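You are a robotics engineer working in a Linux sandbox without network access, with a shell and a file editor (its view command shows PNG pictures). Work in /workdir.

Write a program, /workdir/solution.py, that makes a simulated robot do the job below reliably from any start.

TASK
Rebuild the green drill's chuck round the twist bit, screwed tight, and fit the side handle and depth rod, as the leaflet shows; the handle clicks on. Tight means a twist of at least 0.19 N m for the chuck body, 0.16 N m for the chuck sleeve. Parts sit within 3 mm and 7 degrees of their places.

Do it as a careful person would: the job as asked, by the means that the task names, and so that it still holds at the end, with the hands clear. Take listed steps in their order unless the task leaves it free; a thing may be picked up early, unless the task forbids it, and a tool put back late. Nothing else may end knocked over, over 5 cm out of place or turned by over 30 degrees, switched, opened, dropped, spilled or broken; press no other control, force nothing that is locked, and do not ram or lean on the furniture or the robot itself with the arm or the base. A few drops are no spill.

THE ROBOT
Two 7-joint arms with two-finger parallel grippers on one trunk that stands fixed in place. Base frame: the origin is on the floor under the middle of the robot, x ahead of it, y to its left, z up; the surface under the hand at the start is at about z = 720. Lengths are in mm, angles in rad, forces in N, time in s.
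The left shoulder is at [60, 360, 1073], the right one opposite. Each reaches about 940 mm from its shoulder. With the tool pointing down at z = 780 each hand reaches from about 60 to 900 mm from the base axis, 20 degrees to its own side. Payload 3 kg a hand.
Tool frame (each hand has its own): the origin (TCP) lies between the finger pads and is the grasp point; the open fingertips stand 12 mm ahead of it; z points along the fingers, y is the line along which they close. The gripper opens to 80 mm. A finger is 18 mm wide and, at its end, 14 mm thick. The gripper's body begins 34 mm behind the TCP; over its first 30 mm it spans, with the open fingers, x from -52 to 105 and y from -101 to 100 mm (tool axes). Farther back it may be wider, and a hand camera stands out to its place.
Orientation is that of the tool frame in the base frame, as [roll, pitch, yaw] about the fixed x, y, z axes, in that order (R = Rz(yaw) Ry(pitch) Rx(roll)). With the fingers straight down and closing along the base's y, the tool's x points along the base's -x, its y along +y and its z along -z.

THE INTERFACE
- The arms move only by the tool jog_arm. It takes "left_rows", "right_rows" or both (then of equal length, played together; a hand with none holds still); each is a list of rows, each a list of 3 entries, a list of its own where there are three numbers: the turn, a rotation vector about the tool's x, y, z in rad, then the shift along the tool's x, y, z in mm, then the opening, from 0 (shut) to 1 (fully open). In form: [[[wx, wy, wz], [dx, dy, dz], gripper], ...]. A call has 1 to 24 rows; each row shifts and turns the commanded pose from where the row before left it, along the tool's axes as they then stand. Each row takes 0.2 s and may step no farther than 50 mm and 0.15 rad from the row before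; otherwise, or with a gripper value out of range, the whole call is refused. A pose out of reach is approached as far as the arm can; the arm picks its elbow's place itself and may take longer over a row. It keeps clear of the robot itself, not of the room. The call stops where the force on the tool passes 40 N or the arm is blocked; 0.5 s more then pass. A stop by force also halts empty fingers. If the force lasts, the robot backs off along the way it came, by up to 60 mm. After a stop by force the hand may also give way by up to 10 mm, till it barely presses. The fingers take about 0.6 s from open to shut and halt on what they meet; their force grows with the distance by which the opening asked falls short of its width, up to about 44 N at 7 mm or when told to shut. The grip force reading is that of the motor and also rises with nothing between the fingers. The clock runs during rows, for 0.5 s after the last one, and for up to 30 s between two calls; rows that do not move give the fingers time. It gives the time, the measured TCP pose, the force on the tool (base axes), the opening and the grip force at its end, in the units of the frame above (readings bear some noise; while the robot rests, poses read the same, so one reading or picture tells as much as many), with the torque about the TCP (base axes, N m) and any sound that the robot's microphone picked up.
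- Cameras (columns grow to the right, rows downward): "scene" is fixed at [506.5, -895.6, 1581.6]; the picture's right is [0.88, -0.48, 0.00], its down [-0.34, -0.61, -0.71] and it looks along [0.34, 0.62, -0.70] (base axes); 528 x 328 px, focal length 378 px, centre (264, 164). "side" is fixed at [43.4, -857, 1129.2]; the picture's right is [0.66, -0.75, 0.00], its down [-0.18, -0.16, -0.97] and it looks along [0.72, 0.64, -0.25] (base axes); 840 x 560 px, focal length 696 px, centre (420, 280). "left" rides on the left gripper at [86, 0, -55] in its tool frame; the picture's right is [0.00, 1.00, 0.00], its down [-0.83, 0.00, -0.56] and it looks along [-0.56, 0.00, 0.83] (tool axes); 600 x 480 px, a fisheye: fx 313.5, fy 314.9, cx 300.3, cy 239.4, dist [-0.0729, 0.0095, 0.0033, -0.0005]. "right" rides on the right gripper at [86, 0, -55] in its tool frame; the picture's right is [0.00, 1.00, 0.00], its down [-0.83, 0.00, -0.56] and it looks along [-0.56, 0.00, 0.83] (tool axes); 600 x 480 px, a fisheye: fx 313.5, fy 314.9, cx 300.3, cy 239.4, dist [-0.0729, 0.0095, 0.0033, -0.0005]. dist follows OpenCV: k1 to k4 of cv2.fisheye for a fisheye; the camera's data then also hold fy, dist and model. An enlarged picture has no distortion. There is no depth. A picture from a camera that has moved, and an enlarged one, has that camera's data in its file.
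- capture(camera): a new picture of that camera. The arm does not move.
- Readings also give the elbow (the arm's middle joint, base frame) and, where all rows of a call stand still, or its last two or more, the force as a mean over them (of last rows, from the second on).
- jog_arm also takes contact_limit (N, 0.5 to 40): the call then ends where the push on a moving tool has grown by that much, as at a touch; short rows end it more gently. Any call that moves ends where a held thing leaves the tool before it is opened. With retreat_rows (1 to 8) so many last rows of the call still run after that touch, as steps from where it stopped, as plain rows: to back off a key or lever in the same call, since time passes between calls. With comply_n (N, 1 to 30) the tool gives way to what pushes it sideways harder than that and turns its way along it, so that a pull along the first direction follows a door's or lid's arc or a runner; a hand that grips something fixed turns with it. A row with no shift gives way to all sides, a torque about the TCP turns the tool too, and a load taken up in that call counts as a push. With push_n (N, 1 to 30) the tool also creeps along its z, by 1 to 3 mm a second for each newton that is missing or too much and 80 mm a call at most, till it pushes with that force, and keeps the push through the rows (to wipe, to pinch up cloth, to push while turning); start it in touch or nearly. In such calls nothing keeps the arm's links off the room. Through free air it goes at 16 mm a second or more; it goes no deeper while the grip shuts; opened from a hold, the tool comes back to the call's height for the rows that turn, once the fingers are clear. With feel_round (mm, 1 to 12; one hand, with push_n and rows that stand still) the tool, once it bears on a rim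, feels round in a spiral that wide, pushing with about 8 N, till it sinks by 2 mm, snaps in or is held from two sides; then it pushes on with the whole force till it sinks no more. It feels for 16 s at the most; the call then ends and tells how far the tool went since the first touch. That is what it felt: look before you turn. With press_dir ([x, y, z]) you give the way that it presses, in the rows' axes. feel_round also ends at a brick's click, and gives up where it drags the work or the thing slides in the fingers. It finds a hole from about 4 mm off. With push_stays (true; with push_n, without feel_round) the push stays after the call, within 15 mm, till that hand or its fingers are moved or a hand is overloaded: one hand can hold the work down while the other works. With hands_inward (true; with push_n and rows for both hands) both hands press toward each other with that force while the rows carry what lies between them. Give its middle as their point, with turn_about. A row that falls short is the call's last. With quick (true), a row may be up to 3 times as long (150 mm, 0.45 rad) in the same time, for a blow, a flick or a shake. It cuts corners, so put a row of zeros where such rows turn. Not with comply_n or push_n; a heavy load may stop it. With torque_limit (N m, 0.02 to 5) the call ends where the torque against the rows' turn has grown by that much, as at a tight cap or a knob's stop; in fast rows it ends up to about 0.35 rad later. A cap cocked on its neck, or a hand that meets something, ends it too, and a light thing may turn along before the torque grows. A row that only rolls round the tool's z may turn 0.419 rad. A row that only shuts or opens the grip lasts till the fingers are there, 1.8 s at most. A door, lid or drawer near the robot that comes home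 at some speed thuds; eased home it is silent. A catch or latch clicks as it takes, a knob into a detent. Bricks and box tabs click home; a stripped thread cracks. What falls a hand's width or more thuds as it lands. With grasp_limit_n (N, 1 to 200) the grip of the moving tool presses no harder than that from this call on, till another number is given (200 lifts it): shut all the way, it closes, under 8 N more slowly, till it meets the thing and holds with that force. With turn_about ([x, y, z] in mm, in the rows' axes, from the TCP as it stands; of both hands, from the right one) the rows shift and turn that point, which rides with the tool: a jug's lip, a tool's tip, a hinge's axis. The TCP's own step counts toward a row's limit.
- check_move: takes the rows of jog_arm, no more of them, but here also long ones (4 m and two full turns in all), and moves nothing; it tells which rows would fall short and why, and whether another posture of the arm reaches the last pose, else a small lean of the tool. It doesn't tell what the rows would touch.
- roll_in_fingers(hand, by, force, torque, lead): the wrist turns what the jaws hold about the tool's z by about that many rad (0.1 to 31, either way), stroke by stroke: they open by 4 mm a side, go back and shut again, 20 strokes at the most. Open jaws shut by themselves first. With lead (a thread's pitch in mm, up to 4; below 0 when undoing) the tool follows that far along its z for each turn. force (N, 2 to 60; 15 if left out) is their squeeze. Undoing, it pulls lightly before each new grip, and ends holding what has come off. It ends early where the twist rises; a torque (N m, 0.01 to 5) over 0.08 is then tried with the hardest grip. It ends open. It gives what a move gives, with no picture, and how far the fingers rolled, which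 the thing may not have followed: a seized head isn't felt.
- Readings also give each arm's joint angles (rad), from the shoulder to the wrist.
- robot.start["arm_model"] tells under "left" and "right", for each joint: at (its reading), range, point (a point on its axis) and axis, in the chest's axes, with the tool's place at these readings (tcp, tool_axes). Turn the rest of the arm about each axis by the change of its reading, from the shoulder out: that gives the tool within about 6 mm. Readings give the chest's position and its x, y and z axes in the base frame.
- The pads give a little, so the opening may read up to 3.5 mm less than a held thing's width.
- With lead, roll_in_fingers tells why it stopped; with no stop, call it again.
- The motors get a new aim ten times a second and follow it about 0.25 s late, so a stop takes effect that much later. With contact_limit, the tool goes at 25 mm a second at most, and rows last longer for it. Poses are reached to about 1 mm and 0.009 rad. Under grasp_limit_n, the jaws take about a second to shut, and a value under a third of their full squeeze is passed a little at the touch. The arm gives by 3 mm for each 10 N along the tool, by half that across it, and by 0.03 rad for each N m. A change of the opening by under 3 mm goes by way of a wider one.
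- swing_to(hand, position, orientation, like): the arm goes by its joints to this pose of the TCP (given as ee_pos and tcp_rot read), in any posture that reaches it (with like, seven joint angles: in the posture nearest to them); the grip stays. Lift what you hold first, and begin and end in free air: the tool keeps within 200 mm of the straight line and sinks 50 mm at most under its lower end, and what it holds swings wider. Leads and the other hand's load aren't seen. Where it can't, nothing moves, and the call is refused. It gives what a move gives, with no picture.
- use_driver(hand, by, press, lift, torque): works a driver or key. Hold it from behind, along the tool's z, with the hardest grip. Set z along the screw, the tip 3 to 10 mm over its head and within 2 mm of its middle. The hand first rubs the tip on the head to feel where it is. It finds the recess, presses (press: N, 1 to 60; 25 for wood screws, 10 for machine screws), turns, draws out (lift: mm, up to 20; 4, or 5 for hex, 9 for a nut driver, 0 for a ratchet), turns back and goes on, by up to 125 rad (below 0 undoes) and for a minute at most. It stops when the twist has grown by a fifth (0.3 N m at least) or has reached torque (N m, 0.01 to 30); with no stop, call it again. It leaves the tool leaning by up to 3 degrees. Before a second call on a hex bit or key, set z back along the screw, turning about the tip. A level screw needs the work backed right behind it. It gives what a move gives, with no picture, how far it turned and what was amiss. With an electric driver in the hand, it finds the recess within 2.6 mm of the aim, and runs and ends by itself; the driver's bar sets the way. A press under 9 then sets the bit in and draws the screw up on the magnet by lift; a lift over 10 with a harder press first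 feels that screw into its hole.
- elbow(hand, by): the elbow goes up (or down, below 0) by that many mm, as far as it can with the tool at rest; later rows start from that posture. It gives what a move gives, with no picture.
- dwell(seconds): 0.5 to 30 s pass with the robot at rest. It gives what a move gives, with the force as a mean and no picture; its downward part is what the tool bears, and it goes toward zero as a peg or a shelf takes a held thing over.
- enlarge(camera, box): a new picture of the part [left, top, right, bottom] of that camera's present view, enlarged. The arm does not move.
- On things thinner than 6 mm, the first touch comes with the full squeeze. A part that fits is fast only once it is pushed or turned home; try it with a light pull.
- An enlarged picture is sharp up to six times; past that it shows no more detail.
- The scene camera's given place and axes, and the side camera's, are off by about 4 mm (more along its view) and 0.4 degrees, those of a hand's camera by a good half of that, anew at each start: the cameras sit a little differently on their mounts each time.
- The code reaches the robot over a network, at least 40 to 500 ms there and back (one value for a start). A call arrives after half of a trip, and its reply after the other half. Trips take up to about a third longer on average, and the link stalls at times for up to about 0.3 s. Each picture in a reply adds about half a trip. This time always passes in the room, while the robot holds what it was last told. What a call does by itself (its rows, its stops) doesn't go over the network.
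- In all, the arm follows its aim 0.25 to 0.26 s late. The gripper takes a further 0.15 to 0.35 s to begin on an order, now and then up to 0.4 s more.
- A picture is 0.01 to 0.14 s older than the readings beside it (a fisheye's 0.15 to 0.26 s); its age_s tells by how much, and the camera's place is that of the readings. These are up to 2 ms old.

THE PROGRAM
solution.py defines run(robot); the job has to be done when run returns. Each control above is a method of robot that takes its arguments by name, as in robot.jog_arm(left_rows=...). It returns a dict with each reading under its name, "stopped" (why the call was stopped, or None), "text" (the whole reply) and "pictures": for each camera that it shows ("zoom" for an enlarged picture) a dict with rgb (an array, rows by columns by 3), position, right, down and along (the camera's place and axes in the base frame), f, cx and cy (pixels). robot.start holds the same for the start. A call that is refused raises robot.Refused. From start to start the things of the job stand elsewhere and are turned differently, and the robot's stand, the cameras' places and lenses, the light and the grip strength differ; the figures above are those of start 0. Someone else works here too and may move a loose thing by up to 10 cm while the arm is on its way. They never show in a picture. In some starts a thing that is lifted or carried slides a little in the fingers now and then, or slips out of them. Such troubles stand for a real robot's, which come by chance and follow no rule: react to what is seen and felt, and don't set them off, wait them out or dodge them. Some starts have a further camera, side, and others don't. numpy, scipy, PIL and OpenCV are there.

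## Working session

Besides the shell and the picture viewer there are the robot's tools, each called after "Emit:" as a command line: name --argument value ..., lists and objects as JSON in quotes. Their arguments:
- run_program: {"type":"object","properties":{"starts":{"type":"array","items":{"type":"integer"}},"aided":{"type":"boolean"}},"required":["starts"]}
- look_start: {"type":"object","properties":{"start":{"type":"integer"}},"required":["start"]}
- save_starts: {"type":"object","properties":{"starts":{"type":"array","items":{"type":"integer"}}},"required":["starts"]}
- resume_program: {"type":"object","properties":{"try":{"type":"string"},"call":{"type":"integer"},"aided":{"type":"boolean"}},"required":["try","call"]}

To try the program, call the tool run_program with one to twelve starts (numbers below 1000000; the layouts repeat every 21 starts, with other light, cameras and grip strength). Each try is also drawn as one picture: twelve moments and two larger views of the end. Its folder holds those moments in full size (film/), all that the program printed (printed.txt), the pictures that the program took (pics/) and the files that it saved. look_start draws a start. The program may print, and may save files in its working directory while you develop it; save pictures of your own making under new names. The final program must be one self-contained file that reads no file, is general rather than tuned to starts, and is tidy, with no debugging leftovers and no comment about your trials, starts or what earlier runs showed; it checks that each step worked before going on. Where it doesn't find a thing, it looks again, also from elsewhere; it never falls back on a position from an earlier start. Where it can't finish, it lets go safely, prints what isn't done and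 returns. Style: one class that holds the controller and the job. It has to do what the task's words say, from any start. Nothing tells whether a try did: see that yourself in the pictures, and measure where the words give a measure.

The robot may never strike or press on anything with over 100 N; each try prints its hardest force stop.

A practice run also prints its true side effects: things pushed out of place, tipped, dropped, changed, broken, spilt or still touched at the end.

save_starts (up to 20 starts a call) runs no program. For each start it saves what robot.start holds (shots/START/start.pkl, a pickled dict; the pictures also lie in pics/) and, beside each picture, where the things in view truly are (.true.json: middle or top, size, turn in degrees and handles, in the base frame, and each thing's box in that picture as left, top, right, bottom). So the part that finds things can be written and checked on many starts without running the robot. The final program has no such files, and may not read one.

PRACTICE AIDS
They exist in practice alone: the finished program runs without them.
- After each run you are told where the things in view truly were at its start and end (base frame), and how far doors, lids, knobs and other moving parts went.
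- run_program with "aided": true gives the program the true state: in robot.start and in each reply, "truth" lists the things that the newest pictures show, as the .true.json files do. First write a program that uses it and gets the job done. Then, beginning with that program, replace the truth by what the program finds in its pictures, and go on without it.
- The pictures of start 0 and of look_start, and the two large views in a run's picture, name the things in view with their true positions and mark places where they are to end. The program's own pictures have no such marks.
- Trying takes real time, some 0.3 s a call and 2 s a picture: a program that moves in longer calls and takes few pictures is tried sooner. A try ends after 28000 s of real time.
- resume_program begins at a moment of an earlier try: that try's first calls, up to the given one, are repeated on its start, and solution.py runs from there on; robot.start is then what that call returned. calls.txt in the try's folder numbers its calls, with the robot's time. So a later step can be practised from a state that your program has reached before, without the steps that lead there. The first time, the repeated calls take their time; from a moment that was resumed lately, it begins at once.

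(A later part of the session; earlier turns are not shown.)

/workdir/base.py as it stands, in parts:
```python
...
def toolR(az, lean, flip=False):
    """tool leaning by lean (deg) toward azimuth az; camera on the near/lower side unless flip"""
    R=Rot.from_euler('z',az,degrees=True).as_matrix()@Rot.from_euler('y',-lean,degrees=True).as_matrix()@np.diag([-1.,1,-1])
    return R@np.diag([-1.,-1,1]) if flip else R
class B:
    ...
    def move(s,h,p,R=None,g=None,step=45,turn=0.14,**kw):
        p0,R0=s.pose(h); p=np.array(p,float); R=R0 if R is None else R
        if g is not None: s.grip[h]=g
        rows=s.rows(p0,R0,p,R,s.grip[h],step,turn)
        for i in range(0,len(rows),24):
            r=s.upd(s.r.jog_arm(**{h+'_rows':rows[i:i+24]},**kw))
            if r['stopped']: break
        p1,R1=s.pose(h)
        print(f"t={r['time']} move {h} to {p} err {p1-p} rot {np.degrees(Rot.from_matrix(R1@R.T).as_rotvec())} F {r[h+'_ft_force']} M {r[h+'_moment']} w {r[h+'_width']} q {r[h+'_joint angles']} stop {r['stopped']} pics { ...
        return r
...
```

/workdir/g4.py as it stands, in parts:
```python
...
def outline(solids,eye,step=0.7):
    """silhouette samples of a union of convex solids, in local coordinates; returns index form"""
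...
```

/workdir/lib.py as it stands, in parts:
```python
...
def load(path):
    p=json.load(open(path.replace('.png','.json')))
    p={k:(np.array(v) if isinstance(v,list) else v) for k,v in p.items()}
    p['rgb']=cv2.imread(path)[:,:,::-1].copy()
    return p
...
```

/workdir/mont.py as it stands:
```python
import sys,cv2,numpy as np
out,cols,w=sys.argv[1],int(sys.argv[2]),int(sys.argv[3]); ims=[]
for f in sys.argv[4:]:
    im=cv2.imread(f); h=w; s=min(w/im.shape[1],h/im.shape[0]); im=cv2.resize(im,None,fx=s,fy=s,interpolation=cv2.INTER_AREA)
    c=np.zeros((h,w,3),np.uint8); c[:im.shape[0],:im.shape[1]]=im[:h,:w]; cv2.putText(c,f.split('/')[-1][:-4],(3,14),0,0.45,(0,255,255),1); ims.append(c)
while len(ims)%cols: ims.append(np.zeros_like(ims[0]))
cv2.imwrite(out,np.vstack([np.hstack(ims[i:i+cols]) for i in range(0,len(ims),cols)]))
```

Emit:
run_program --starts '[3]' --aided true

```text
start 3: the program ran to its end; ended at 32 s after 16 calls; force stops 0; side effects: none; picture: runs/008_start3/film.png
truly, at the start (base frame, mm): chuck jaw middle [775.0, 181.0, 761.0], turned -90.0 degrees; chuck jaw middle [775.0, 131.0, 761.0], turned -90.0 degrees; chuck jaw middle [775.0, 81.0, 761.0], turned -90.0 degrees; lacing twist bit middle [825.0, 130.0, 772.0], turned -90.0 degrees; depth rod middle [825.0, 70.0, 787.0], turned -90.0 degrees; side handle middle [669.0, 132.0, 735.0], turned 122.0 degrees; chuck body middle [656.0, -159.0, 736.0], turned -32.0 degrees; chuck sleeve middle [650.0, -300.0, 738.0], turned -43.0 degrees; spare burr middle [825.0, 190.0, 756.0], turned -90.0 degrees
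truly, at the end (base frame, mm): chuck jaw middle [775.0, 181.0, 761.0], turned -90.0 degrees; chuck jaw middle [775.0, 131.0, 761.0], turned -90.0 degrees; chuck jaw middle [775.0, 81.0, 761.0], turned -90.0 degrees; lacing twist bit middle [825.0, 130.0, 772.0], turned -90.0 degrees; depth rod middle [825.0, 70.0, 787.0], turned -90.0 degrees; side handle middle [669.0, 132.0, 735.0], turned 122.0 degrees; chuck body middle [656.0, -159.0, 736.0], turned -32.0 degrees; chuck sleeve middle [650.0, -300.0, 738.0], turned -43.0 degrees; drill leaflet middle [978.0, -406.0, 853.0], turned -90.0 degrees; spare burr middle [825.0, 190.0, 756.0], turned -90.0 degrees
 -0.2] rot [-0.205 -0.134  0.041] F [-0.2, 0.4, -0.3] M [0.04, -0.01, -0.02] w 79.8 q [-0.532, 0.99, 0.23, 1.908, -0.325, -0.565, -3.279] stop None pics []
t=14.1 move right to [ 740. -520.  715.] err [-1.  -1.3 19.8] rot [ 0.073  0.058 -0.027] F [-0.9, 0.1, 0.7] M [-0.03, -0.01, -0.01] w 79.8 q [-0.648, 1.115, 0.394, 1.857, -0.192, -0.569, -3.55] stop stopped in row 14 (right hand): the force on the tool changed by as much as was asked; the commanded pose now lies on the row's line, as far along as the tool got pics []
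[739.0, -521.3, 734.8] time: 14.1
t=15.2 move right to [ 740. -520.  800.] err [-0.9 -1.7 -1. ] rot [-0.     0.057 -0.172] F [0.3, -0.3, -0.9] M [-0.02, 0.0, -0.03] w 79.8 q [-0.576, 0.915, 0.283, 1.963, -0.293, -0.532, -3.32] stop None pics []
t=16.4 move right to [ 740. -520.  800.] err [ 1.4 -1.7  0.9] rot [0.42  6.713 0.202] F [0.1, 0.2, 0.5] M [-0.03, -0.01, -0.02] w 79.8 q [-0.756, 1.0, 0.522, 1.967, -0.138, -0.565, -3.634] stop None pics []
t=17.4 move right to [ 740. -520.  770.] err [ 2.8 -1.9 28.9] rot [0.345 5.969 0.223] F [0.1, -0.2, 0.4] M [0.03, -0.03, 0.0] w 79.8 q [-0.757, 1.014, 0.522, 1.958, -0.152, -0.579, -3.632] stop None pics []
t=21.9 move right to [ 740. -520.  715.] err [ 4.6 -2.  42.5] rot [0.483 1.028 0.53 ] F [-0.8, -0.1, -0.2] M [0.0, 0.02, -0.03] w 79.8 q [-0.735, 1.117, 0.492, 1.876, -0.201, -0.576, -3.62] stop None pics []
[744.6, -522.0, 757.5] time: 21.9
t=22.8 move right to [ 740. -520.  800.] err [-0.9 -0.1 -1.1] rot [ 0.     0.057 -0.   ] F [-0.2, -1.0, -0.8] M [-0.01, -0.01, -0.01] w 79.8 q [-0.744, 0.991, 0.492, 1.974, -0.188, -0.562, -3.574] stop None pics []
t=23.8 move right to [ 740. -520.  800.] err [-0.2 -0.7 -0.2] rot [ 0.654 16.311  0.861] F [-0.3, 0.1, -0.6] M [0.01, -0.02, 0.0] w 79.8 q [-0.777, 1.011, 0.538, 1.972, -0.159, -0.571, -3.639] stop None pics []
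t=24.7 move right to [ 740. -520.  770.] err [ 1.9 -1.7 29.2] rot [ 0.877 16.025  1.433] F [0.1, -0.1, -1.2] M [0.0, -0.05, 0.02] w 79.8 q [-0.791, 1.025, 0.548, 1.962, -0.185, -0.564, -3.636] stop None pics []
t=29.8 move right to [ 740. -520.  715.] err [ 3.1 -3.8 35.4] rot [0.407 0.285 0.498] F [0.4, -0.7, -0.8] M [0.0, 0.0, 0.01] w 79.8 q [-0.773, 1.154, 0.515, 1.862, -0.257, -0.574, -3.623] stop None pics []
[743.1, -523.8, 750.4] time: 29.8
t=31.7 move right to [ 740. -520.  800.] err [1.1 1.  0.4] rot [0. 0. 0.] F [-0.3, 0.7, -0.3] M [0.02, -0.02, 0.02] w 79.8 q [-0.744, 0.995, 0.473, 1.96, -0.274, -0.559, -3.501] stop None pics []
```

```bash
cd /workdir; cut -c1-330 runs/008_start3/printed.txt | grep -A1 715
```

```text
t=14.1 move right to [ 740. -520.  715.] err [-1.  -1.3 19.8] rot [ 0.073  0.058 -0.027] F [-0.9, 0.1, 0.7] M [-0.03, -0.01, -0.01] w 79.8 q [-0.648, 1.115, 0.394, 1.857, -0.192, -0.569, -3.55] stop stopped in row 14 (right hand): the force on the tool changed by as much as was asked; the commanded pose now lies on the row's lin
[739.0, -521.3, 734.8] time: 14.1
--
t=21.9 move right to [ 740. -520.  715.] err [ 4.6 -2.  42.5] rot [0.483 1.028 0.53 ] F [-0.8, -0.1, -0.2] M [0.0, 0.02, -0.03] w 79.8 q [-0.735, 1.117, 0.492, 1.876, -0.201, -0.576, -3.62] stop None pics []
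[744.6, -522.0, 757.5] time: 21.9
--
t=29.8 move right to [ 740. -520.  715.] err [ 3.1 -3.8 35.4] rot [0.407 0.285 0.498] F [0.4, -0.7, -0.8] M [0.0, 0.0, 0.01] w 79.8 q [-0.773, 1.154, 0.515, 1.862, -0.257, -0.574, -3.623] stop None pics []
[743.1, -523.8, 750.4] time: 29.8
```

```bash
cd /workdir
cat > ik.py <<'EOF'
import numpy as np, pickle
from scipy.spatial.transform import Rotation as Rot
np.set_printoptions(precision=2, suppress=True, linewidth=200)
st=pickle.load(open('/workdir/shots/0/start.pkl','rb'))
def chain(m,q):
    R=np.tile(np.eye(3),(len(q),1,1)); p=np.tile(st['chest position'],(len(q),1)); A=[];P=[]
    for i in range(7):
        a,c=np.array(m['axis'][i]),np.array(m['point'][i])
        A.append(R@a);P.append(R@c+p)
        R=R@Rot.from_rotvec(np.outer(q[:,i]-m['at'][i],a)).as_matrix(); p=P[-1]-R@c
    return R@m['tcp']+p,R@np.array(m['tool_axes']).T,np.stack(A,1),np.stack(P,1)
def ik(h,p,R,yaw):
    m=st['arm_model'][h]; sg=1 if h=='right' else -1
    lo,hi=np.array(m['range']).T+[[.08],[-.08]]; lo[3]=.5; lo[2],hi[2]=-.8,.8
    th=np.arctan2(p[:,1]+sg*360,p[:,0]-60); q=np.tile([0,.7,0,1.5,0,.5,0],(len(p),1)).astype(float); q[:,0]=sg*th; q[:,6]=sg*(th-yaw)
    for it in range(60):
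        q=np.clip(q,lo,hi); x,r,A,P=chain(m,q)
        e=np.c_[(p-x)/300,Rot.from_matrix(R@r.transpose(0,2,1)).as_rotvec()]
        J=np.concatenate([np.cross(A,x[:,None]-P)/300,A],2)
        g=np.einsum('kij,kj->ki',J,e); J=J*~(((q<=lo)&(g<0))|((q>=hi)&(g>0)))[...,None]
        d=np.einsum('kij,kj->ki',J,np.linalg.solve(J.transpose(0,2,1)@J+1e-3*np.eye(6),e[...,None])[...,0])
        q=q+d/np.maximum(1,abs(d).max(1,keepdims=True)/.3)
    return np.linalg.norm(e,axis=1)<.004,q
from base import toolR
if __name__=='__main__':
  az=np.arange(-120,121,10)
  for h,X,lean,flip in [('right',(780,-130,968),50,1),('right',(780,-30,968),50,1),('right',(780,-30,968),50,0),('right',(780,-130,968),50,0),('right',(780,-30,1080),50,1),('right',(780,-130,1080),50,1),('right',(700,-400,736),50,1),('right',(600,-234,736),50,1),('right',(650,-100,736),50,1),('right',(750,-450,736),50,1),('right',(882,-126,736),30,0),('right',(882,-126,736),50,1),
    ('left',(780,-130,1040),50,1),('left',(780,-130,1040),50,0),('left',(780,-170,1030),50,1),('left',(780,-170,1030),50,0),('left',(825,130,805),50,1),('left',(825,230,805),50,1),('left',(825,230,805),40,0),('left',(825,230,805),40,1)]:
    sg=1 if h=='right' else -1
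    R=np.array([toolR(a,lean,flip) for a in az]); ok,q=ik(h,np.array(X)-3.8*R[:,:,2],R,np.radians(az+sg*180*flip))
    print(h,X,lean,flip,az[ok])
EOF
time python3 ik.py
```

```text
right (780, -130, 968) 50 1 [-80 -70 -60 -50 -40 -30 -20 -10   0  10  20  30  40]
right (780, -30, 968) 50 1 [-60 -50 -40 -30 -20 -10   0  10  20  30  40]
right (780, -30, 968) 50 0 [-60 -50 -40 -30 -20 -10   0  10  20  30  40  50  60  70  80  90 100 110]
right (780, -130, 968) 50 0 [-80 -70 -60 -50 -40 -30 -20 -10   0  10  20  30  40  50  60  70  80  90 100 110]
right (780, -30, 1080) 50 1 [-50 -40 -30 -20 -10   0  10  20  30  40]
right (780, -130, 1080) 50 1 [-70 -60 -50 -40 -30 -20 -10   0  10  20  30]
right (700, -400, 736) 50 1 [-120 -110 -100  -90  -80  -70  -60  -40  -30   30]
right (600, -234, 736) 50 1 [-120 -110 -100  -90  -80  -70  -60  -50  -30  -20   60]
right (650, -100, 736) 50 1 [-110 -100  -90  -80  -70  -60  -50  -40  -30  -10   60]
right (750, -450, 736) 50 1 [-120 -110 -100  -90  -80  -70  -60  -40  -30   20   30]
right (882, -126, 736) 30 0 [-20 -10   0  10  20  30  40  50]
right (882, -126, 736) 50 1 [-30 -20 -10   0  10  20  30]
left (780, -130, 1040) 50 1 [-50 -40 -30 -20 -10   0  10  20]
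left (780, -130, 1040) 50 0 [-90 -80 -70 -60 -50 -40 -30 -20 -10   0  10  20]
left (780, -170, 1030) 50 1 [-60 -50 -40 -30 -20 -10   0  10]
left (780, -170, 1030) 50 0 [-80 -70 -60 -50 -40 -30 -20 -10   0  10]
left (825, 130, 805) 50 1 [-40 -30 -20 -10   0  10  20  30  40  50  60]
left (825, 230, 805) 50 1 [-40 -30 -20 -10   0  10  20  30  40  50  60  70  80]
left (825, 230, 805) 40 0 [-100  -90  -80  -70  -60  -50  -40  -30  -20  -10    0   10   20   30   40   50   60   70   80]
left (825, 230, 805) 40 1 [-40 -30 -20 -10   0  10  20  30  40  50  60  70  80]
real	0m2.296s
user	0m2.287s
sys	0m0.132s
```

```bash
cd /workdir
cat > core.py <<'EOF'
"""Rebuilds the drill's chuck and fits the side handle and the depth rod.

Lengths are in mm and angles in rad. A pose is a 4 x 4 matrix, and a hold is the pose of a part
in the tool's frame. Parts are measured by fitting their edges to the hand cameras' pictures.
"""
from types import SimpleNamespace as Record

import cv2
import numpy as np
from scipy.spatial import ConvexHull
from scipy.spatial.transform import Rotation as Rot

DEG = np.pi / 180
UP = np.array([0.0, 0.0, 1.0])
DOWN = np.diag([-1.0, 1.0, -1.0])
SIDE = {'right': 1, 'left': -1}
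PAD = 3.8                   # the pads' middle along the tool's z
TIP = 12.3                  # the fingertips along the tool's z


# ---------------------------------------------------------------- poses

def pose(p=(0, 0, 0), turn=(0, 0, 0)):
    T = np.eye(4)
    T[:3, :3] = turn if np.ndim(turn) == 2 else Rot.from_rotvec(turn).as_matrix()
    T[:3, 3] = p
    return T


def upright(p, yaw=0.0):
    return pose(p, yaw * UP)


def inv(T):
    return np.linalg.inv(T)


def apply(T, X):
    return np.asarray(X, float) @ T[:3, :3].T + T[:3, 3]


def shifted(T, by):
    return pose(by) @ T


def yaw_of(T):
    return np.arctan2(T[1, 0], T[0, 0])


def wrap(a, period=2 * np.pi):
    return (a + period / 2) % period - period / 2


def gap(A, B):
    """The distance and the angle between two poses."""
    return np.linalg.norm(A[:3, 3] - B[:3, 3]), Rot.from_matrix(A[:3, :3].T @ B[:3, :3]).magnitude()


def tool_at(p, yaw=0.0, lean=0.0, back=PAD):
    """A tool pose with p between the pads. The camera sits opposite to yaw; the fingers lean toward yaw."""
    R = Rot.from_euler('ZY', [yaw, -lean]).as_matrix() @ DOWN
    return pose(np.asarray(p, float) - back * R[:, 2], R)


def split(hand, T):
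    """A tool pose as position, lean (a rotation vector) and yaw, the yaw within that wrist's range."""
    axis = np.cross(-UP, T[:3, 2])
    lean = axis / max(np.linalg.norm(axis), 1e-9) * np.arccos(np.clip(-T[2, 2], -1, 1))
    middle = SIDE[hand] * 62 * DEG
    yaw = yaw_of(Rot.from_rotvec(-lean).as_matrix() @ T[:3, :3] @ DOWN)
    return np.r_[T[:3, 3], lean, middle + wrap(yaw - middle)]


def line(hand, A, B, step, turn):
    """The poses after A on the straight way to B."""
    a, b = split(hand, A), split(hand, B)
    d = b - a
    n = int(max(1, np.ceil(np.linalg.norm(d[:3]) / step), np.ceil((np.linalg.norm(d[3:6]) + abs(d[6])) / turn)))
    return [pose(v[:3], v[3:6]) @ upright((0, 0, 0), v[6]) @ pose(turn=DOWN) for v in np.linspace(a, b, n + 1)[1:]]


# ---------------------------------------------------------------- shapes
# A shape has convex solids, whose outline is seen, and marks: edges on its faces. An edge is
# sampled as rows of point, direction and the normal of its face.

def lathe(*profile, at=(0, 0)):
    a = np.arange(48) * np.pi / 24
    return np.vstack([np.c_[at[0] + r * np.cos(a), at[1] + r * np.sin(a), np.full(48, z)] for r, z in profile])


def mirrored(*corners):
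    return np.array([(x, s * y, z) for x, y, z in corners for s in (-1, 1)], float)


def block(lo, hi):
    return np.array([(x, y, z) for x in (lo[0], hi[0]) for y in (lo[1], hi[1]) for z in (lo[2], hi[2])], float)


def circle(r, z, n, at=(0, 0), flank=False):
    a = (np.arange(n) + 0.5) * 2 * np.pi / n
    out = np.c_[np.cos(a), np.sin(a), np.zeros(n)]
    return np.c_[r * out + (*at, z), np.cross(UP, out), out if flank else np.tile(UP, (n, 1))]


def segment(a, b, n, normal=UP):
    a, b = np.array(a, float), np.array(b, float)
    along = np.linspace(0.15, 0.85, n)[:, None]
    return np.c_[a + along * (b - a), np.tile(np.r_[(b - a) / np.linalg.norm(b - a), normal], (n, 1))]


def polygon(corners, n):
    return np.vstack([segment(a, b, n) for a, b in zip(corners, np.roll(corners, -1, 0))])


def shape(solids=(), marks=(), step=1.5, floor=-np.inf):
    marks = np.vstack(marks) if len(marks) else np.zeros((0, 9))
    return Record(solids=list(solids), marks=marks, step=step, floor=floor, points=np.vstack([*solids, marks[:, :3]]))


def finger_edges(width, side):
    out = np.array([1, side, 1])
    ends = np.array([[(7.91, 9.6, 10.22), (8.49, 9.41, -4.6)], [(9.04, 8.1, -4.82), (-8.88, 8.1, -4.87)],
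                     [(8.51, 0, -4.6), (8.49, 9.41, -4.6)], [(-8.46, -0.11, -4.88), (-8.88, 8.1, -4.87)],
                     [(5.85, -0.21, 12.33), (8.34, 14.18, 10.8)], [(8.34, 14.18, 10.8), (8.21, 14.45, -5.25)]])
    return np.vstack([segment(a, b, 14, (1, 0, 0)) for a, b in (ends + (0, width / 2, 0)) * out])


def finger_solids(width):
    w = width / 2
    tip = block((-9.3, w - 0.5, -5.5), (9.3, w + 15, 12.8))
    shank = np.vstack([block((-9.5, w + 7.5, -5), (9.5, w + 17, -5)), block((-12, w + 15, -36), (12, w + 32, -22))])
    return [s * (1, side, 1) for s in (tip, shank) for side in (-1, 1)]


# The drill's frame lies on top of its collar, with x along the pistol grip.
NOSE_HEIGHT = 220.0
NOSE = shape(marks=[circle(4.9, 16.9, 24), circle(8.9, 3.85, 30, flank=True), circle(8.9, 0, 24, flank=True),
                    circle(19.55, 0, 60, flank=True), circle(21.4, -1.8, 60, flank=True),
                    circle(21.4, -21.9, 60, flank=True), circle(26.9, -21.9, 50, flank=True)])

# Each part's frame lies in the middle of its foot (the handle's: under its ring, x toward the lug).
RING_TOP, ROD_HOLE = 18.3, 39.8
HANDLE = shape(
    [lathe((28.85, 0), (28.85, RING_TOP)), block((27, -7.4, 0), (47.5, 7.4, RING_TOP)),
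     block((-46, -9, 0), (-27, 9, RING_TOP)),
     lathe((10, 42), (14.9, 48), (14.9, 134), (12, 138))[:, ::-1] * (-1, 1, 1) + (0, 0, 15)],
    [circle(21.65, RING_TOP, 60), circle(3.3, RING_TOP, 16, (ROD_HOLE, 0))], step=3)

BODY_TOP, SLOT = 33.0, 9.15
SLOTS = [polygon(apply(upright((0, 0, BODY_TOP), k * 120 * DEG),
                       [(4.86, -3.3, 0), (13.44, -3.3, 0), (13.44, 3.3, 0), (4.86, 3.3, 0)]), 7) for k in range(3)]
FACE = shape(marks=[circle(3.3, BODY_TOP, 20), circle(14.3, BODY_TOP, 36), *SLOTS])
BODY = shape([lathe((19.4, 1), (19.4, 8)), lathe((15.2, 8), (15.2, 32), (14.3, BODY_TOP))], [FACE.marks], step=3)

SLEEVE = shape([lathe((20.5, 0), (21.3, 1.5), (21.3, 21), (14.06, 36))],
               [circle(10.67, 36, 40), circle(14.06, 36, 40)], step=2)

JAW = shape([block((-4, -3, 0), (4, 3, 15.8)),
             mirrored((4, 3, 15.8), (-3.2, 3, 15.8), (-5.8, 0.7, 15.8), (-0.6, 3, 30.7), (-3.2, 3, 30.7),
                      (-5.8, 0.7, 30.7), (-1, 2.4, 32), (-4.8, 0.7, 32))], step=0.6)

BIT = shape([lathe((2.6, 0), (3, 0.5), (3, 91), (0.3, 93))], step=1.2)
ROD = shape([lathe((2.6, 0), (3, 0.5), (3, 124.5), (2.6, 125)), lathe((7.5, 30), (7.5, 42))], step=1.2)


def edges(form, eye, hiders=()):
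    """The edges of a shape that are seen from eye: rows of point, direction and 1 for its outline."""
    look = form.points.mean(0) - eye
    look /= np.linalg.norm(look)
    right = np.cross(look, (0.31, 0.52, 0.79))
    right /= np.linalg.norm(right)
    plane = np.c_[right, np.cross(look, right)]

    def flat(X):
        return (X - eye) @ plane / np.maximum((X - eye) @ look, 1)[:, None]

    def outside(E, hull):
        return (flat(E[:, :3]) @ hull.equations[:, :2].T + hull.equations[:, 2]).max(1) > 1e-3

    hulls = [ConvexHull(flat(s)) for s in form.solids]
    marks = form.marks[((eye - form.marks[:, :3]) * form.marks[:, 6:]).sum(1) > 0]
    found = [np.c_[marks[:, :6], np.zeros(len(marks))]]
    for solid, hull in zip(form.solids, hulls):
        corner = solid[hull.vertices]
        side = np.roll(corner, -1, 0) - corner
        length = np.linalg.norm(side, axis=1)
        s = np.arange(form.step / 2, length.sum(), form.step)
        i = np.searchsorted(np.cumsum(length), s)
        along = side[i] / length[i, None]
        E = np.c_[corner[i] + along * (s - np.cumsum(length)[i] + length[i])[:, None], along, np.ones(len(s))]
        for other in hulls:
            if other is not hull:
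                E = E[outside(E, other)]
        found.append(E[E[:, 2] > form.floor])
    E = np.vstack(found)
    for solid in hiders:
        E = E[outside(E, ConvexHull(flat(solid)))]
    return E


# ---------------------------------------------------------------- fitting shapes to pictures

def project(view, X):
    c = apply(inv(view.camera), X)
    return view.f * c[..., :2] / np.maximum(c[..., 2:], 1) + view.centre


def seen_edges(view, form, T):
    hiders = [apply(inv(T), s) for s in view.hiders]
    return edges(form, apply(inv(T), view.camera[:3, 3]), hiders)


def in_picture(view, E, T):
    """Where edges lie in a picture, their normals (outward for an outline), and which are inside it."""
    uv = project(view, apply(T, E[:, :3]))
    along = project(view, apply(T, E[:, :3] + 0.05 * E[:, 3:6])) - uv
    along /= np.linalg.norm(along, axis=1, keepdims=True) + 1e-12
    inside = ((uv > 4) & (uv < np.array(view.log.shape[1::-1]) - 4)).all(1)
    return uv, along[:, ::-1] * (1, -1), inside


def scale_at(view, form, T):
    return view.f / np.linalg.norm(apply(T, form.points.mean(0)) - view.camera[:3, 3])


def nearest_edges(view, uv, normal, reach):
    """The offset along each normal to the best edge within reach pixels, and that edge's strength."""
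    s = np.arange(-int(reach) - 2, int(reach) + 3.0)
    across = np.linspace(-3, 3, 5)[:, None] * (normal[:, None, None, ::-1] * (1, -1))
    at = (uv[:, None, None] + s[:, None, None] * normal[:, None, None] + across - 0.5).astype(np.float32)
    at = at.reshape(len(uv), -1, 2)
    colour = cv2.remap(view.log, at[..., 0], at[..., 1], cv2.INTER_LINEAR, borderMode=cv2.BORDER_REPLICATE)
    colour = colour.reshape(len(uv), len(s), 5, 3).mean(2)
    slope = np.linalg.norm(colour[:, 2:] - colour[:, :-2], axis=2)
    before, here, after = slope[:, :-2], slope[:, 1:-1], slope[:, 2:]
    merit = ((here >= before) & (here >= after)) * np.minimum(here, 0.25) * np.exp(-1.4 * (s[2:-2] / reach) ** 2)
    best = np.arange(len(uv)), merit.argmax(1)
    a, b, c = before[best], here[best], after[best]
    offset = s[2:-2][best[1]] + np.clip(0.5 * (a - c) / (a - 2 * b + c - 1e-9), -0.5, 0.5)
    return offset, (merit[best] > 0) * np.clip((b - 0.02) / 0.06, 0, 1)


def fit(views, form, T, spread, reaches=(1.2, 0.8, 0.5, 0.3, 0.2), about=None):
    """Refines the pose T of a shape. spread: how far it may be off (shift, turn) in the frame about.

    Returns the pose and the share of the shape's edges that the pictures bear out."""
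    about = T if about is None else about
    spread = np.asarray(spread, float)

    def placed(x):
        return about @ pose(*(x * spread).reshape(2, 3)) @ inv(about) @ T

    x, share = np.zeros(6), 0.0
    for reach in reaches:
        slopes, misses, weights, sizes = [], [], [], []
        for view in views:
            E = seen_edges(view, form, placed(x))
            uv, normal, inside = in_picture(view, E, placed(x))
            if inside.sum() < 8:
                return T, 0.0
            E, uv, normal = E[inside], uv[inside], normal[inside]
            pixels = max(3.0, reach * scale_at(view, form, T))
            offset, weight = nearest_edges(view, uv, normal, pixels)
            slopes.append(np.array([((project(view, apply(placed(x + 1e-3 * e), E[:, :3])) - uv) * normal).sum(1)
                                    for e in np.eye(6)]).T * 1e3)
            misses.append(offset)
            weights.append(weight)
            sizes.append(np.full(len(E), pixels))
        J, miss, weight, size = map(np.concatenate, (slopes, misses, weights, sizes))
        step = np.zeros(6)
        for _ in range(12):
            w = 0.3 * weight / (1 + (4 * (miss - J @ step) / size) ** 2) ** 1.5
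            step = np.linalg.solve(J.T @ (J * w[:, None]) + np.eye(6), J.T @ (w * miss) - x)
        x = x + step
        share = np.mean(np.minimum(2 * weight, 1) * (abs(miss - J @ step) < 0.6 * size))
    return placed(x), share


def search(view, form, starts, shifts, grain):
    """Of all start poses with all shifts (spaced by grain), the pose whose edges match best."""
    blur = max(1.0, 0.6 * grain * scale_at(view, form, starts[0]))
    soft = cv2.GaussianBlur(view.log, (0, 0), blur)
    slope = np.stack([cv2.Sobel(soft, -1, 1, 0), cv2.Sobel(soft, -1, 0, 1)], -1) * blur
    best = -1.0, starts[0]
    for T in starts:
        E = seen_edges(view, form, T)
        if len(E) < 8:
            continue
        E = E[::1 + len(E) // 200]
        normal = in_picture(view, E, T)[1]
        uv = project(view, apply(T, E[:, :3]) + shifts[:, None]).astype(int)
        inside = ((uv >= 0) & (uv < soft.shape[1::-1])).all(2)
        uv *= inside[..., None]
        across = np.einsum('snck,nk->snc', slope[uv[..., 1], uv[..., 0]], normal.astype(np.float32))
        merit = (np.tanh(np.linalg.norm(across, axis=2)) * inside).mean(1)
        if merit.max() > best[0]:
            best = merit.max(), shifted(T, shifts[merit.argmax()])
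    return best[1]


def grid(grain, *spans):
    """Shifts on a lattice, up to each of the given vectors either way."""
    shifts = np.zeros((1, 3))
    for span in np.array(spans, float):
        n = int(np.ceil(np.linalg.norm(span) / grain))
        shifts = (shifts[:, None] + np.linspace(-1, 1, 2 * n + 1)[:, None] * span).reshape(-1, 3)
    return shifts


# ---------------------------------------------------------------- reach and room

def joints_for(model, chest, hand, poses):
    """For each tool pose: how far its joints stay from their ends (below 0: out of reach)."""
    poses = np.array(poses)
    side = SIDE[hand]
    lo, hi = np.array(model['range']).T + [[0.06], [-0.06]]
    lo[3], lo[2], hi[2] = 0.47, -0.7, 0.7
    out = poses[:, :2, 3] - model['point'][0][:2]
    q = np.tile([0, 0.7, 0, 1.5, 0, 0.5, 0], (len(poses), 1))
    q[:, 0] = side * np.arctan2(out[:, 1], out[:, 0])
    q[:, 6] = q[:, 0] - side * np.array([split(hand, T)[6] for T in poses])
    for _ in range(35):
        q = np.clip(q, lo, hi)
        R, p, axes, points = np.tile(np.eye(3), (len(q), 1, 1)), np.tile(chest, (len(q), 1)), [], []
        for i, (axis, point) in enumerate(zip(np.array(model['axis']), np.array(model['point']))):
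            axes.append(R @ axis)
            points.append(R @ point + p)
            R = R @ Rot.from_rotvec(np.outer(q[:, i] - model['at'][i], axis)).as_matrix()
            p = points[-1] - R @ point
        tcp, axes, points = R @ model['tcp'] + p, np.stack(axes, 1), np.stack(points, 1)
        turn = poses[:, :3, :3] @ np.array(model['tool_axes']) @ R.transpose(0, 2, 1)
        miss = np.c_[(poses[:, :3, 3] - tcp) / 300, Rot.from_matrix(turn).as_rotvec()][..., None]
        J = np.concatenate([np.cross(axes, tcp[:, None] - points) / 300, axes], 2)
        pull = (J @ miss)[..., 0]
        J = J * ~((q <= lo) & (pull < 0) | (q >= hi) & (pull > 0))[..., None]
        step = (J @ np.linalg.solve(J.transpose(0, 2, 1) @ J + 1e-3 * np.eye(6), miss))[..., 0]
        q = q + step / np.maximum(1, abs(step).max(1, keepdims=True) / 0.3)
    spare = np.maximum(np.minimum(q - lo, hi - q)[:, [3, 5, 6]].min(1), 0)
    return np.where(np.linalg.norm(miss[..., 0], axis=1) < 0.004, spare, -1.0)


def cloud(lo, hi, step=8.0):
    """Points on the surface of a box."""
    X = np.stack(np.meshgrid(*[np.linspace(a, b, int(np.ceil((b - a) / step)) + 1) for a, b in zip(lo, hi)]), -1)
    X = X.reshape(-1, 3)
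    return X[(np.isclose(X, lo) | np.isclose(X, hi)).any(1)]


def gripper_boxes(width):
    w = width / 2
    return np.array([[(-8.5, w, -5), (8.5, w + 14.5, TIP)], [(-8.5, -w - 14.5, -5), (8.5, -w, TIP)],
                     [(-11, w + 8, -34), (11, w + 28, -5)], [(-11, -w - 28, -34), (11, -w - 8, -5)],
                     [(-32, -102, -100), (32, 102, -34)], [(68, -22, -85), (106, 22, -46)],
                     [(30, -12, -110), (85, 12, -70)], [(-55, -55, -270), (55, 55, -100)]], float)


def room(T, boxes, points, table):
    """The least distance from boxes that ride on the tool at T to the points and to the table."""
    middle, half = boxes.mean(1), (boxes[:, 1] - boxes[:, 0]) / 2
    least = (apply(T, middle)[:, 2] - half @ abs(T[2, :3])).min() - table + 3
    X = apply(inv(T), points)
    X = X[((X > boxes.min((0, 1)) - 30) & (X < boxes.max((0, 1)) + 30)).all(1)]
    if len(X):
        least = min(least, np.linalg.norm(np.maximum(abs(X[:, None] - middle) - half, 0), axis=2).min())
    return min(least, 30.0)
EOF
cat > job.py <<'EOF'
from core import *

class Trouble(Exception):
    pass

class Job:
    def __init__(self, robot):
        self.robot = robot
        self.state = dict(robot.start)
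        self.table = 720.0
        self.opening = {h: 1.0 for h in SIDE}
        self.held = {h: None for h in SIDE}
        self.mount = {h: pose((85.5, 0, -55), np.array([[0, -0.8268, -0.5624], [1, 0, 0], [0, -0.5624, 0.8268]])) for h in SIDE}
        self.settled = False
        self.obstacles = {}

    def call(self, control, **arguments):
        reply = getattr(self.robot, control)(**arguments)
        self.state.update(reply)
        self.settled = control in ('dwell', 'enlarge')
        return reply

    def tool(self, hand):
        return pose(self.state[hand + '_ee_pos'], Rot.from_euler('xyz', self.state[hand + '_tcp_rot']).as_matrix())

    def play(self, hand, poses, **options):
        rows, at = [], self.tool(hand)
        for T in poses:
            D, at = inv(at) @ T, T
            rows.append([Rot.from_matrix(D[:3, :3]).as_rotvec().tolist(), D[:3, 3].tolist(), self.opening[hand]])
        for i in range(0, len(rows), 24):
            reply = self.call('jog_arm', **{hand + '_rows': rows[i:i + 24]}, **options)
            if reply['stopped']:
                break
        return reply

    def go(self, hand, *goals, step=40, turn=0.13, **options):
        poses = [self.tool(hand)]
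        for goal in goals:
            poses += line(hand, poses[-1], goal, step, turn)
        return self.play(hand, poses[1:], **options)

    def settle(self, hand, goal, within=0.5, tries=6):
        for _ in range(tries):
            far, turned = gap(self.tool(hand), goal)
            if np.linalg.norm((self.tool(hand) - goal)[:2, 3]) < within and far < 1.5 and turned < 0.4 * DEG:
                break
            self.go(hand, goal)

    def grip(self, hand, width, **options):
        self.opening[hand] = float(np.clip(width / 80, 0, 1))
        self.play(hand, [self.tool(hand)] * 5, **options)
        return self.state[hand + '_width']

    def snap(self, hand, X, margin=6.0):
        """An enlarged picture of the points X."""
        if not self.settled:
            self.call('dwell', seconds=0.5)
        lens, T = self.robot.start['pictures'][hand], self.tool(hand)
        camera = T @ self.mount[hand]
        c = apply(inv(camera), X)
        r = np.linalg.norm(c[:, :2], axis=1) + 1e-9
        angle = np.arctan2(r, c[:, 2])
        bent = angle * np.polyval([*lens['dist'][::-1], 1], angle ** 2)
        uv = c[:, :2] * (bent / r)[:, None] * (lens['f'], lens['fy']) + (lens['cx'], lens['cy'])
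        half = max(45, np.ptp(uv, axis=0).max() / 2 + margin * lens['f'] / np.linalg.norm(c.mean(0)))
        size = np.array(lens['rgb'].shape[1::-1])
        half = min(half, 200)
        middle = np.clip((uv.min(0) + uv.max(0)) / 2, half, size - half)
        picture = self.call('enlarge', camera=hand, box=[int(v) for v in (*(middle - half), *(middle + half))])['pictures']['zoom']
        return Record(rgb=picture['rgb'], log=cv2.GaussianBlur(np.log(picture['rgb'].astype(np.float32) + 12), (0, 0), 1),
                      camera=camera, f=picture['f'], centre=np.array([picture['cx'], picture['cy']]),
                      hiders=[apply(T, s) for s in finger_solids(self.state[hand + '_width'])])

    def calibrate(self, hand):
        self.grip(hand, 56)
        width, T = self.state[hand + '_width'], self.tool(hand)
        fingers = [finger_edges(width, side) for side in (-1, 1)]
        views = [self.snap(hand, apply(T, E[:, :3])) for E in fingers]
        for v in views: v.hiders = []
        A = views[0].camera[:3, :3].T
        found = [search(v, shape(marks=[E]), [T], grid(0.7, 6 * A[0], 6 * A[1]), 0.7)[:3, 3] - T[:3, 3] for v, E in zip(views, fingers)]
        across = [d @ A[0] for d in found]
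        depth = (T[:3, 3] - views[0].camera[:3, 3]) @ A[2]
        guess = shifted(T, np.mean(found, 0) - A[2] * depth * (across[1] - across[0]) / (width + 18))
        seen, share = self.fit(views, shape(marks=fingers), guess, [4] * 3 + [0.003] * 3, reaches=(1.5, 1, .6, .4, .3, .2, .2), name='fingers')
        self.mount[hand] = inv(seen) @ views[0].camera
        print('mount', hand, self.mount[hand][:3, 3], share)

    def fit(self, views, form, T, spread, name='', **kw):
        return fit(views, form, T, spread, **kw)

    def measure(self, hand, form, guess, span, yaws=(0,), z=0.4, name='', tilt=0.0, turn=0.1, grain=0.8):
        view = self.snap(hand, apply(guess, form.points), span + 2)
        starts = [shifted(upright((0, 0, 0), a) @ shifted(guess, -guess[:3, 3]), guess[:3, 3]) for a in yaws]
        T = search(view, form, starts, grid(grain, (span, 0, 0), (0, span, 0)), grain)
        return self.fit([view], form, T, [3, 3, z, tilt, tilt, turn], about=upright(apply(T, form.points.mean(0))), name=name)

    def in_hand(self, hand, form, hold, name='', spread=(2, .3, 2, .005, .05, .02)):
        T = self.tool(hand)
        view = self.snap(hand, apply(T @ hold, form.points))
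        P, share = self.fit([view], form, T @ hold, spread, about=T, name=name)
        return inv(T) @ P, share
EOF
cat > dev.py <<'EOF'
import pickle, os, time, numpy as np, cv2, glob
import core
from core import *
np.set_printoptions(precision=2, suppress=True, linewidth=220)
class Rec:
    """records replies; replays the first `upto` calls of run `src` before going live"""
    def __init__(s, robot, src=None, upto=0, save=True, verbose=True):
        s._r=robot; s.n=0; s.src=src; s.upto=upto; s.save=save; s.verbose=verbose
        s.Refused=robot.Refused if robot is not None else type('Refused',(Exception,),{})
        s.start=pickle.load(open(f'{src}/rec/start.pkl','rb')) if src else robot.start
        if save: os.makedirs('rec',exist_ok=True); pickle.dump(s.start,open('rec/start.pkl','wb'))
    def __getattr__(s,name):
        def f(**kw):
            s.n+=1
            if s.n<=s.upto:
                fn=f'{s.src}/rec/{s.n:04d}.pkl'
                if not os.path.exists(fn): raise SystemExit('end of record')
                n0,k0,r=pickle.load(open(fn,'rb'))
                if n0!=name: raise SystemExit(f'replay differs at {s.n}: {n0} vs {name}')
                if s.save: os.link(fn,f'rec/{s.n:04d}.pkl')
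                for p in r.get('pictures',{}).values(): p['rgb']=cv2.imdecode(p['rgb'],1)
            else:
                r=getattr(s._r,name)(**kw)
                if s.save:
                    c=dict(r); c['pictures']={k:{**p,'rgb':cv2.imencode('.png',p['rgb'])[1]} for k,p in r.get('pictures',{}).items()}
                    pickle.dump((name,kw,c),open(f'rec/{s.n:04d}.pkl','wb'))
            if s.verbose and name not in('enlarge',) and not (name=='dwell' and kw['seconds']<=.5):
                h=kw.get('hand') or ('left' if 'left_rows' in kw else 'right')
                o={k:(len(v) if 'rows' in k and isinstance(v,list) else (np.round(v,2).tolist() if isinstance(v,(list,float)) else v)) for k,v in kw.items()}
                ex=[l for l in r['text'].split('\n') if not l.startswith(('time','left','right','chest'))]
                print(f"#{s.n} t={r.get('time')} {name} {o} p={r.get(h+'_ee_pos')} F={r.get(h+'_ft_force')} M={r.get(h+'_moment')} w={r.get(h+'_width')} {' | '.join(ex)}")
            return r
        return f
def overlay(view,form,T,text=''):
    im=(255*(view.rgb[:,:,::-1]/255.)**.7).astype(np.uint8).copy()
    for u,v in project(view,apply(T,seen_edges(view,form,T)[:,:3]))-.5:
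        if abs(u)<3000 and abs(v)<3000: cv2.circle(im,(int(u*16),int(v*16)),22,(0,255,0),-1,cv2.LINE_AA,4)
    cv2.putText(im,text,(4,im.shape[0]-10),0,.8,(0,255,255),2)
    return im
def fmt(T): return f"{T[:3,3]} rv{np.degrees(Rot.from_matrix(T[:3,:3]).as_rotvec())}"
EOF
cat > exp.py <<'EOF'
from job import *
from dev import *
class Exp(Job):
    def fit(self, views, form, T, spread, name='', **kw):
        P,share=fit(views,form,T,spread,**kw); os.makedirs('ov',exist_ok=True)
        for i,v in enumerate(views): cv2.imwrite(f'ov/{self.robot.n:04d}_{name}{i}.jpg',overlay(v,form,P,f'{name} {share:.2f}'))
        print('  fit',name,fmt(P),round(share,2)); return P,share
    def truth(self,name):
        return [t for t in self.robot.start['truth'] if t['name']==name]
    def feel(self,hand,push,wide=None,n=4):
        o=dict(feel_round=wide) if wide else {}
        return self.play(hand,[self.tool(hand)]*n,push_n=push,press_dir=(-self.tool(hand)[2,:3]).tolist(),**o)
EOF
cat > solution.py <<'EOF'
import sys; sys.path.insert(0,'/workdir')
from exp import *
def run(robot):
    j=Exp(Rec(robot)); h='right'
    j.calibrate('right'); j.calibrate('left'); j.grip(h,80)
    j.go(h,tool_at((740,-130,1010)),tool_at((780,-130,1000)))
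    D,_=j.measure(h,NOSE,upright((780,-130,940),-90*DEG),4,name='nose',z=1,turn=0)
    t=j.truth('side handle')[0]; H=upright([*t['centre'][:2],720],t['yaw']*DEG)@pose((45.3,0,0))
    G=tool_at((0,0,12.5),np.pi)
    j.go(h,tool_at((650,-130,1000)),shifted(H@G,(0,0,200)),shifted(H@G,(0,0,70)))
    H,_=j.measure(h,HANDLE,H,5,np.array([-2,0,2])*DEG,name='handle')
    j.settle(h,shifted(H@G,(0,0,35))); j.go(h,H@G,step=12); j.settle(h,H@G)
    j.grip(h,0); hold=inv(j.tool(h))@H
    j.go(h,shifted(j.tool(h),(0,0,60)))
    print(fmt(inv(hold))); hold,_=j.in_hand(h,HANDLE,hold,'handle_in'); print(fmt(inv(hold)))
    seat=D@pose((0,0,-22))
    j.go(h,shifted(j.tool(h),(0,0,200)),shifted(seat@inv(hold),(-120,0,55)),shifted(seat@inv(hold),(0,0,55)))
    hold,_=j.in_hand(h,HANDLE,hold,'handle_in'); print(fmt(inv(hold)))
    T=seat@inv(hold); print('seat',fmt(T))
    j.go(h,shifted(T,(0,0,26)),step=15); j.settle(h,shifted(T,(0,0,26)))
    j.go(h,shifted(T,(0,0,-2)),step=2,contact_limit=6)
    j.feel(h,10); j.feel(h,20);  j.feel(h,30)
    j.go(h,shifted(j.tool(h),(0,0,8)),step=1,contact_limit=40)
EOF
```

```text
(no output)
```

Emit:
run_program --starts '[14]' --aided true

```text
start 14: the program ran to its end; ended at 53 s after 41 calls; force stops 1, the hardest at 43 N; side effects: dr handle is still touched; picture: runs/009_start14/film.png
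truly, at the start (base frame, mm): chuck jaw middle [775.0, 181.0, 761.0], turned -90.0 degrees; chuck jaw middle [775.0, 131.0, 761.0], turned -90.0 degrees; chuck jaw middle [775.0, 81.0, 761.0], turned -90.0 degrees; lacing twist bit middle [825.0, 130.0, 772.0], turned -90.0 degrees; depth rod middle [825.0, 70.0, 787.0], turned -90.0 degrees; side handle middle [689.0, 27.0, 735.0], turned 86.0 degrees; chuck body middle [740.0, -367.0, 736.0], turned 119.0 degrees; chuck sleeve middle [596.0, -234.0, 738.0], turned -113.0 degrees
truly, at the end (base frame, mm): chuck jaw middle [775.0, 181.0, 761.0], turned -90.0 degrees; chuck jaw middle [775.0, 131.0, 761.0], turned -90.0 degrees; chuck jaw middle [775.0, 81.0, 761.0], turned -89.0 degrees; lacing twist bit middle [825.0, 130.0, 772.0], turned -90.0 degrees; depth rod middle [825.0, 70.0, 787.0], turned -90.0 degrees; side handle middle [781.0, -85.0, 933.0], turned -92.0 degrees; chuck body middle [740.0, -367.0, 736.0], turned 119.0 degrees; chuck sleeve middle [596.0, -234.0, 738.0], turned -113.0 degrees; drill leaflet middle [1042.0, -343.0, 853.0], turned -99.0 degrees; spare burr middle [825.0, 190.0, 756.0], turned -90.0 degrees
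far: 1, the hardest at 43 N | stopped in row 1 (right hand): the force on the tool passed its limit at 43 N (the readings are from after the stop); the commanded pose is now the measured one
#27 t=30.5 jog_arm {'right_rows': 5} p=[694.5, 73.9, 741.1] F=[0.2, 1.1, 2.6] M=[0.02, -0.03, 0.03] w=57.5 stops so far: 1, the hardest at 43 N
#28 t=31.6 jog_arm {'right_rows': 2} p=[695.0, 72.7, 799.1] F=[0.0, 0.8, -0.3] M=[0.07, 0.0, 0.0] w=57.5 stops so far: 1, the hardest at 43 N
[ 1.97 -2.34 21.72] rv[178.99   0.45   0.45]
  fit handle_in [692.44  71.27 777.22] rv[ 0.95 -0.22 86.09] 0.27
[ 1.88 -2.26 21.87] rv[179.01   0.04  -0.35]
#31 t=38.3 jog_arm {'right_rows': 24} p=[666.5, -80.1, 997.1] F=[0.8, -0.1, -1.1] M=[-0.05, 0.09, 0.0] w=57.5 stops so far: 1, the hardest at 43 N
#32 t=40.8 jog_arm {'right_rows': 9} p=[778.2, -128.9, 996.0] F=[0.3, -0.5, -1.9] M=[-0.05, 0.04, 0.0] w=57.5 stops so far: 1, the hardest at 43 N
  fit handle_in [ 780.39 -127.76  974.51] rv[ -0.22  -0.34 -90.16] 0.33
[ 1.28 -2.16 21.49] rv[179.03  -0.03  -0.56]
seat [ 778.25 -131.01  939.44] rv[ 126.95 -126.99   -1.47]
#35 t=43.2 jog_arm {'right_rows': 3} p=[777.7, -131.4, 965.8] F=[0.1, -0.8, -0.8] M=[-0.07, -0.06, 0.0] w=57.5 stops so far: 1, the hardest at 43 N
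#36 t=44.0 jog_arm {'right_rows': 1} p=[778.7, -131.2, 965.1] F=[0.7, 0.4, -1.1] M=[-0.08, 0.02, 0.02] w=57.5 stops so far: 1, the hardest at 43 N
#37 t=47.1 jog_arm {'right_rows': 14, 'contact_limit': 6} p=[780.0, -132.5, 944.1] F=[6.1, 0.4, -3.0] M=[-0.06, -0.03, -0.01] w=57.5 stops so far: 1, the hardest at 43 N | stopped in row 13 (right hand): the force on the tool changed by as much as was asked; the commanded pose now lies on the row's line, as far along as the tool got
#38 t=48.5 jog_arm {'right_rows': 4, 'push_n': 10, 'press_dir': [0.0, -0.01, 1.0]} p=[780.1, -132.5, 940.2] F=[1.7, -3.4, 7.1] M=[0.12, -0.04, -0.03] w=57.5 stops so far: 1, the hardest at 43 N
#39 t=49.8 jog_arm {'right_rows': 4, 'push_n': 20, 'press_dir': [0.01, -0.01, 1.0]} p=[780.0, -132.7, 939.0] F=[-1.1, -5.8, 17.1] M=[0.12, 0.13, 0.07] w=57.5 heard: snap | stops so far: 1, the hardest at 43 N
#40 t=51.2 jog_arm {'right_rows': 4, 'push_n': 30, 'press_dir': [0.01, -0.01, 1.0]} p=[780.0, -132.7, 938.8] F=[-4.9, -5.9, 27.8] M=[0.07, 0.12, 0.02] w=57.5 stops so far: 1, the hardest at 43 N
#41 t=53.4 jog_arm {'right_rows': 8, 'contact_limit': 40} p=[780.0, -132.7, 938.8] F=[-1.6, -6.0, 17.1] M=[0.07, 0.04, 0.01] w=57.5 stops so far: 1, the hardest at 43 N
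```

```bash
cd /workdir; cut -c1-400 runs/009_start14/printed.txt | head -24;  python3 mont.py tmp/m.png 4 400 runs/009_start14/ov/*.jpg
```

```text
#1 t=2.0 jog_arm {'right_rows': 5} p=[597.0, -233.4, 1149.6] F=[-0.1, 0.1, 0.1] M=[0.03, 0.0, 0.03] w=56.1 
  fit fingers [ 596.3  -234.   1150.24] rv[   0.09 -179.89    0.14] 0.99
mount right [ 84.9   0.6 -54.2] 0.9880952
#5 t=5.7 jog_arm {'left_rows': 5} p=[467.2, 212.8, 1079.4] F=[0.0, -0.7, 0.2] M=[0.01, -0.02, 0.02] w=55.9 
  fit fingers [ 466.79  211.11 1086.75] rv[  -0.07 -179.98   -0.21] 0.39
mount left [ 85.1    1.67 -47.63] 0.38863719
#9 t=9.3 jog_arm {'right_rows': 5} p=[597.0, -233.4, 1149.6] F=[-0.5, 0.2, -0.9] M=[0.02, -0.02, -0.01] w=80.0 
#10 t=11.6 jog_arm {'right_rows': 8} p=[780.2, -129.7, 1003.3] F=[0.4, 0.6, -0.5] M=[0.01, 0.02, 0.01] w=80.0 
  fit nose [ 780.41 -129.72  939.95] rv[  0.   0. -90.] 0.88
#13 t=17.8 jog_arm {'right_rows': 21} p=[690.7, 73.1, 806.5] F=[0.0, -0.1, 0.6] M=[0.02, -0.01, -0.02] w=80.0 
  fit handle [692.02  72.1  719.38] rv[ 0.    0.   85.88] 0.9
#16 t=20.1 jog_arm {'right_rows': 1} p=[692.4, 71.2, 771.8] F=[1.1, -0.4, 0.1] M=[0.0, 0.0, 0.0] w=80.0 
#17 t=20.9 jog_arm {'right_rows': 1} p=[691.9, 72.7, 770.3] F=[-0.4, -0.5, 0.7] M=[-0.02, -0.04, -0.03] w=80.0 
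#18 t=21.6 jog_arm {'right_rows': 1} p=[692.6, 71.6, 770.4] F=[-0.6, 0.0, -0.2] M=[0.0, -0.01, 0.0] w=80.0 
#19 t=22.4 jog_arm {'right_rows': 1} p=[692.0, 72.5, 770.4] F=[0.8, 0.3, -0.6] M=[0.01, 0.04, 0.02] w=80.0 
#20 t=23.6 jog_arm {'right_rows': 3} p=[693.5, 73.3, 740.6] F=[-0.4, -0.2, 7.4] M=[0.02, -0.6, 0.02] w=80.0 
#21 t=24.4 jog_arm {'right_rows': 1} p=[693.7, 73.8, 739.9] F=[-1.5, -0.4, 13.8] M=[0.07, -1.13, 0.02] w=80.0 
#22 t=25.1 jog_arm {'right_rows': 1} p=[693.8, 73.7, 740.2] F=[-1.1, 0.4, 19.8] M=[0.21, -1.62, 0.02] w=80.0 
#23 t=26.0 jog_arm {'right_rows': 1} p=[693.4, 73.5, 739.9] F=[-0.8, 0.8, 25.2] M=[0.15, -2.07, 0.06] w=80.0 
#24 t=26.8 jog_arm {'right_rows': 1} p=[693.7, 73.3, 740.4] F=[-1.7, 0.7, 31.7] M=[0.22, -2.61, 0.1] w=80.0 
#25 t=27.6 jog_arm {'right_rows': 1} p=[693.6, 73.2, 740.2] F=[-0.6, 2.4, 37.3] M=[0.29, -3.01, 0.12] w=80.0 
#26 t=28.5 jog_arm {'right_rows': 1} p=[695.3, 74.2, 739.7] F=[0.8, 0.3, 0.6] M=[0.0, 0.0, -0.01] w=80.0 stops so far: 1, the hardest at 43 N | stopped in row 1 (right hand): the force on the tool passed its limit at 43 N (the readings are from after the stop); the commanded pose is now the measured one
#27 t=30.5 jog_arm {'right_rows': 5} p=[694.5, 73.9, 741.1] F=[0.2, 1.1, 2.6] M=[0.02, -0.03, 0.03] w=57.5 stops so far: 1, the hardest at 43 N
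#28 t=31.6 jog_arm {'right_rows': 2} p=[695.0, 72.7, 799.1] F=[0.0, 0.8, -0.3] M=[0.07, 0.0, 0.0] w=57.5 stops so far: 1, the hardest at 43 N
```

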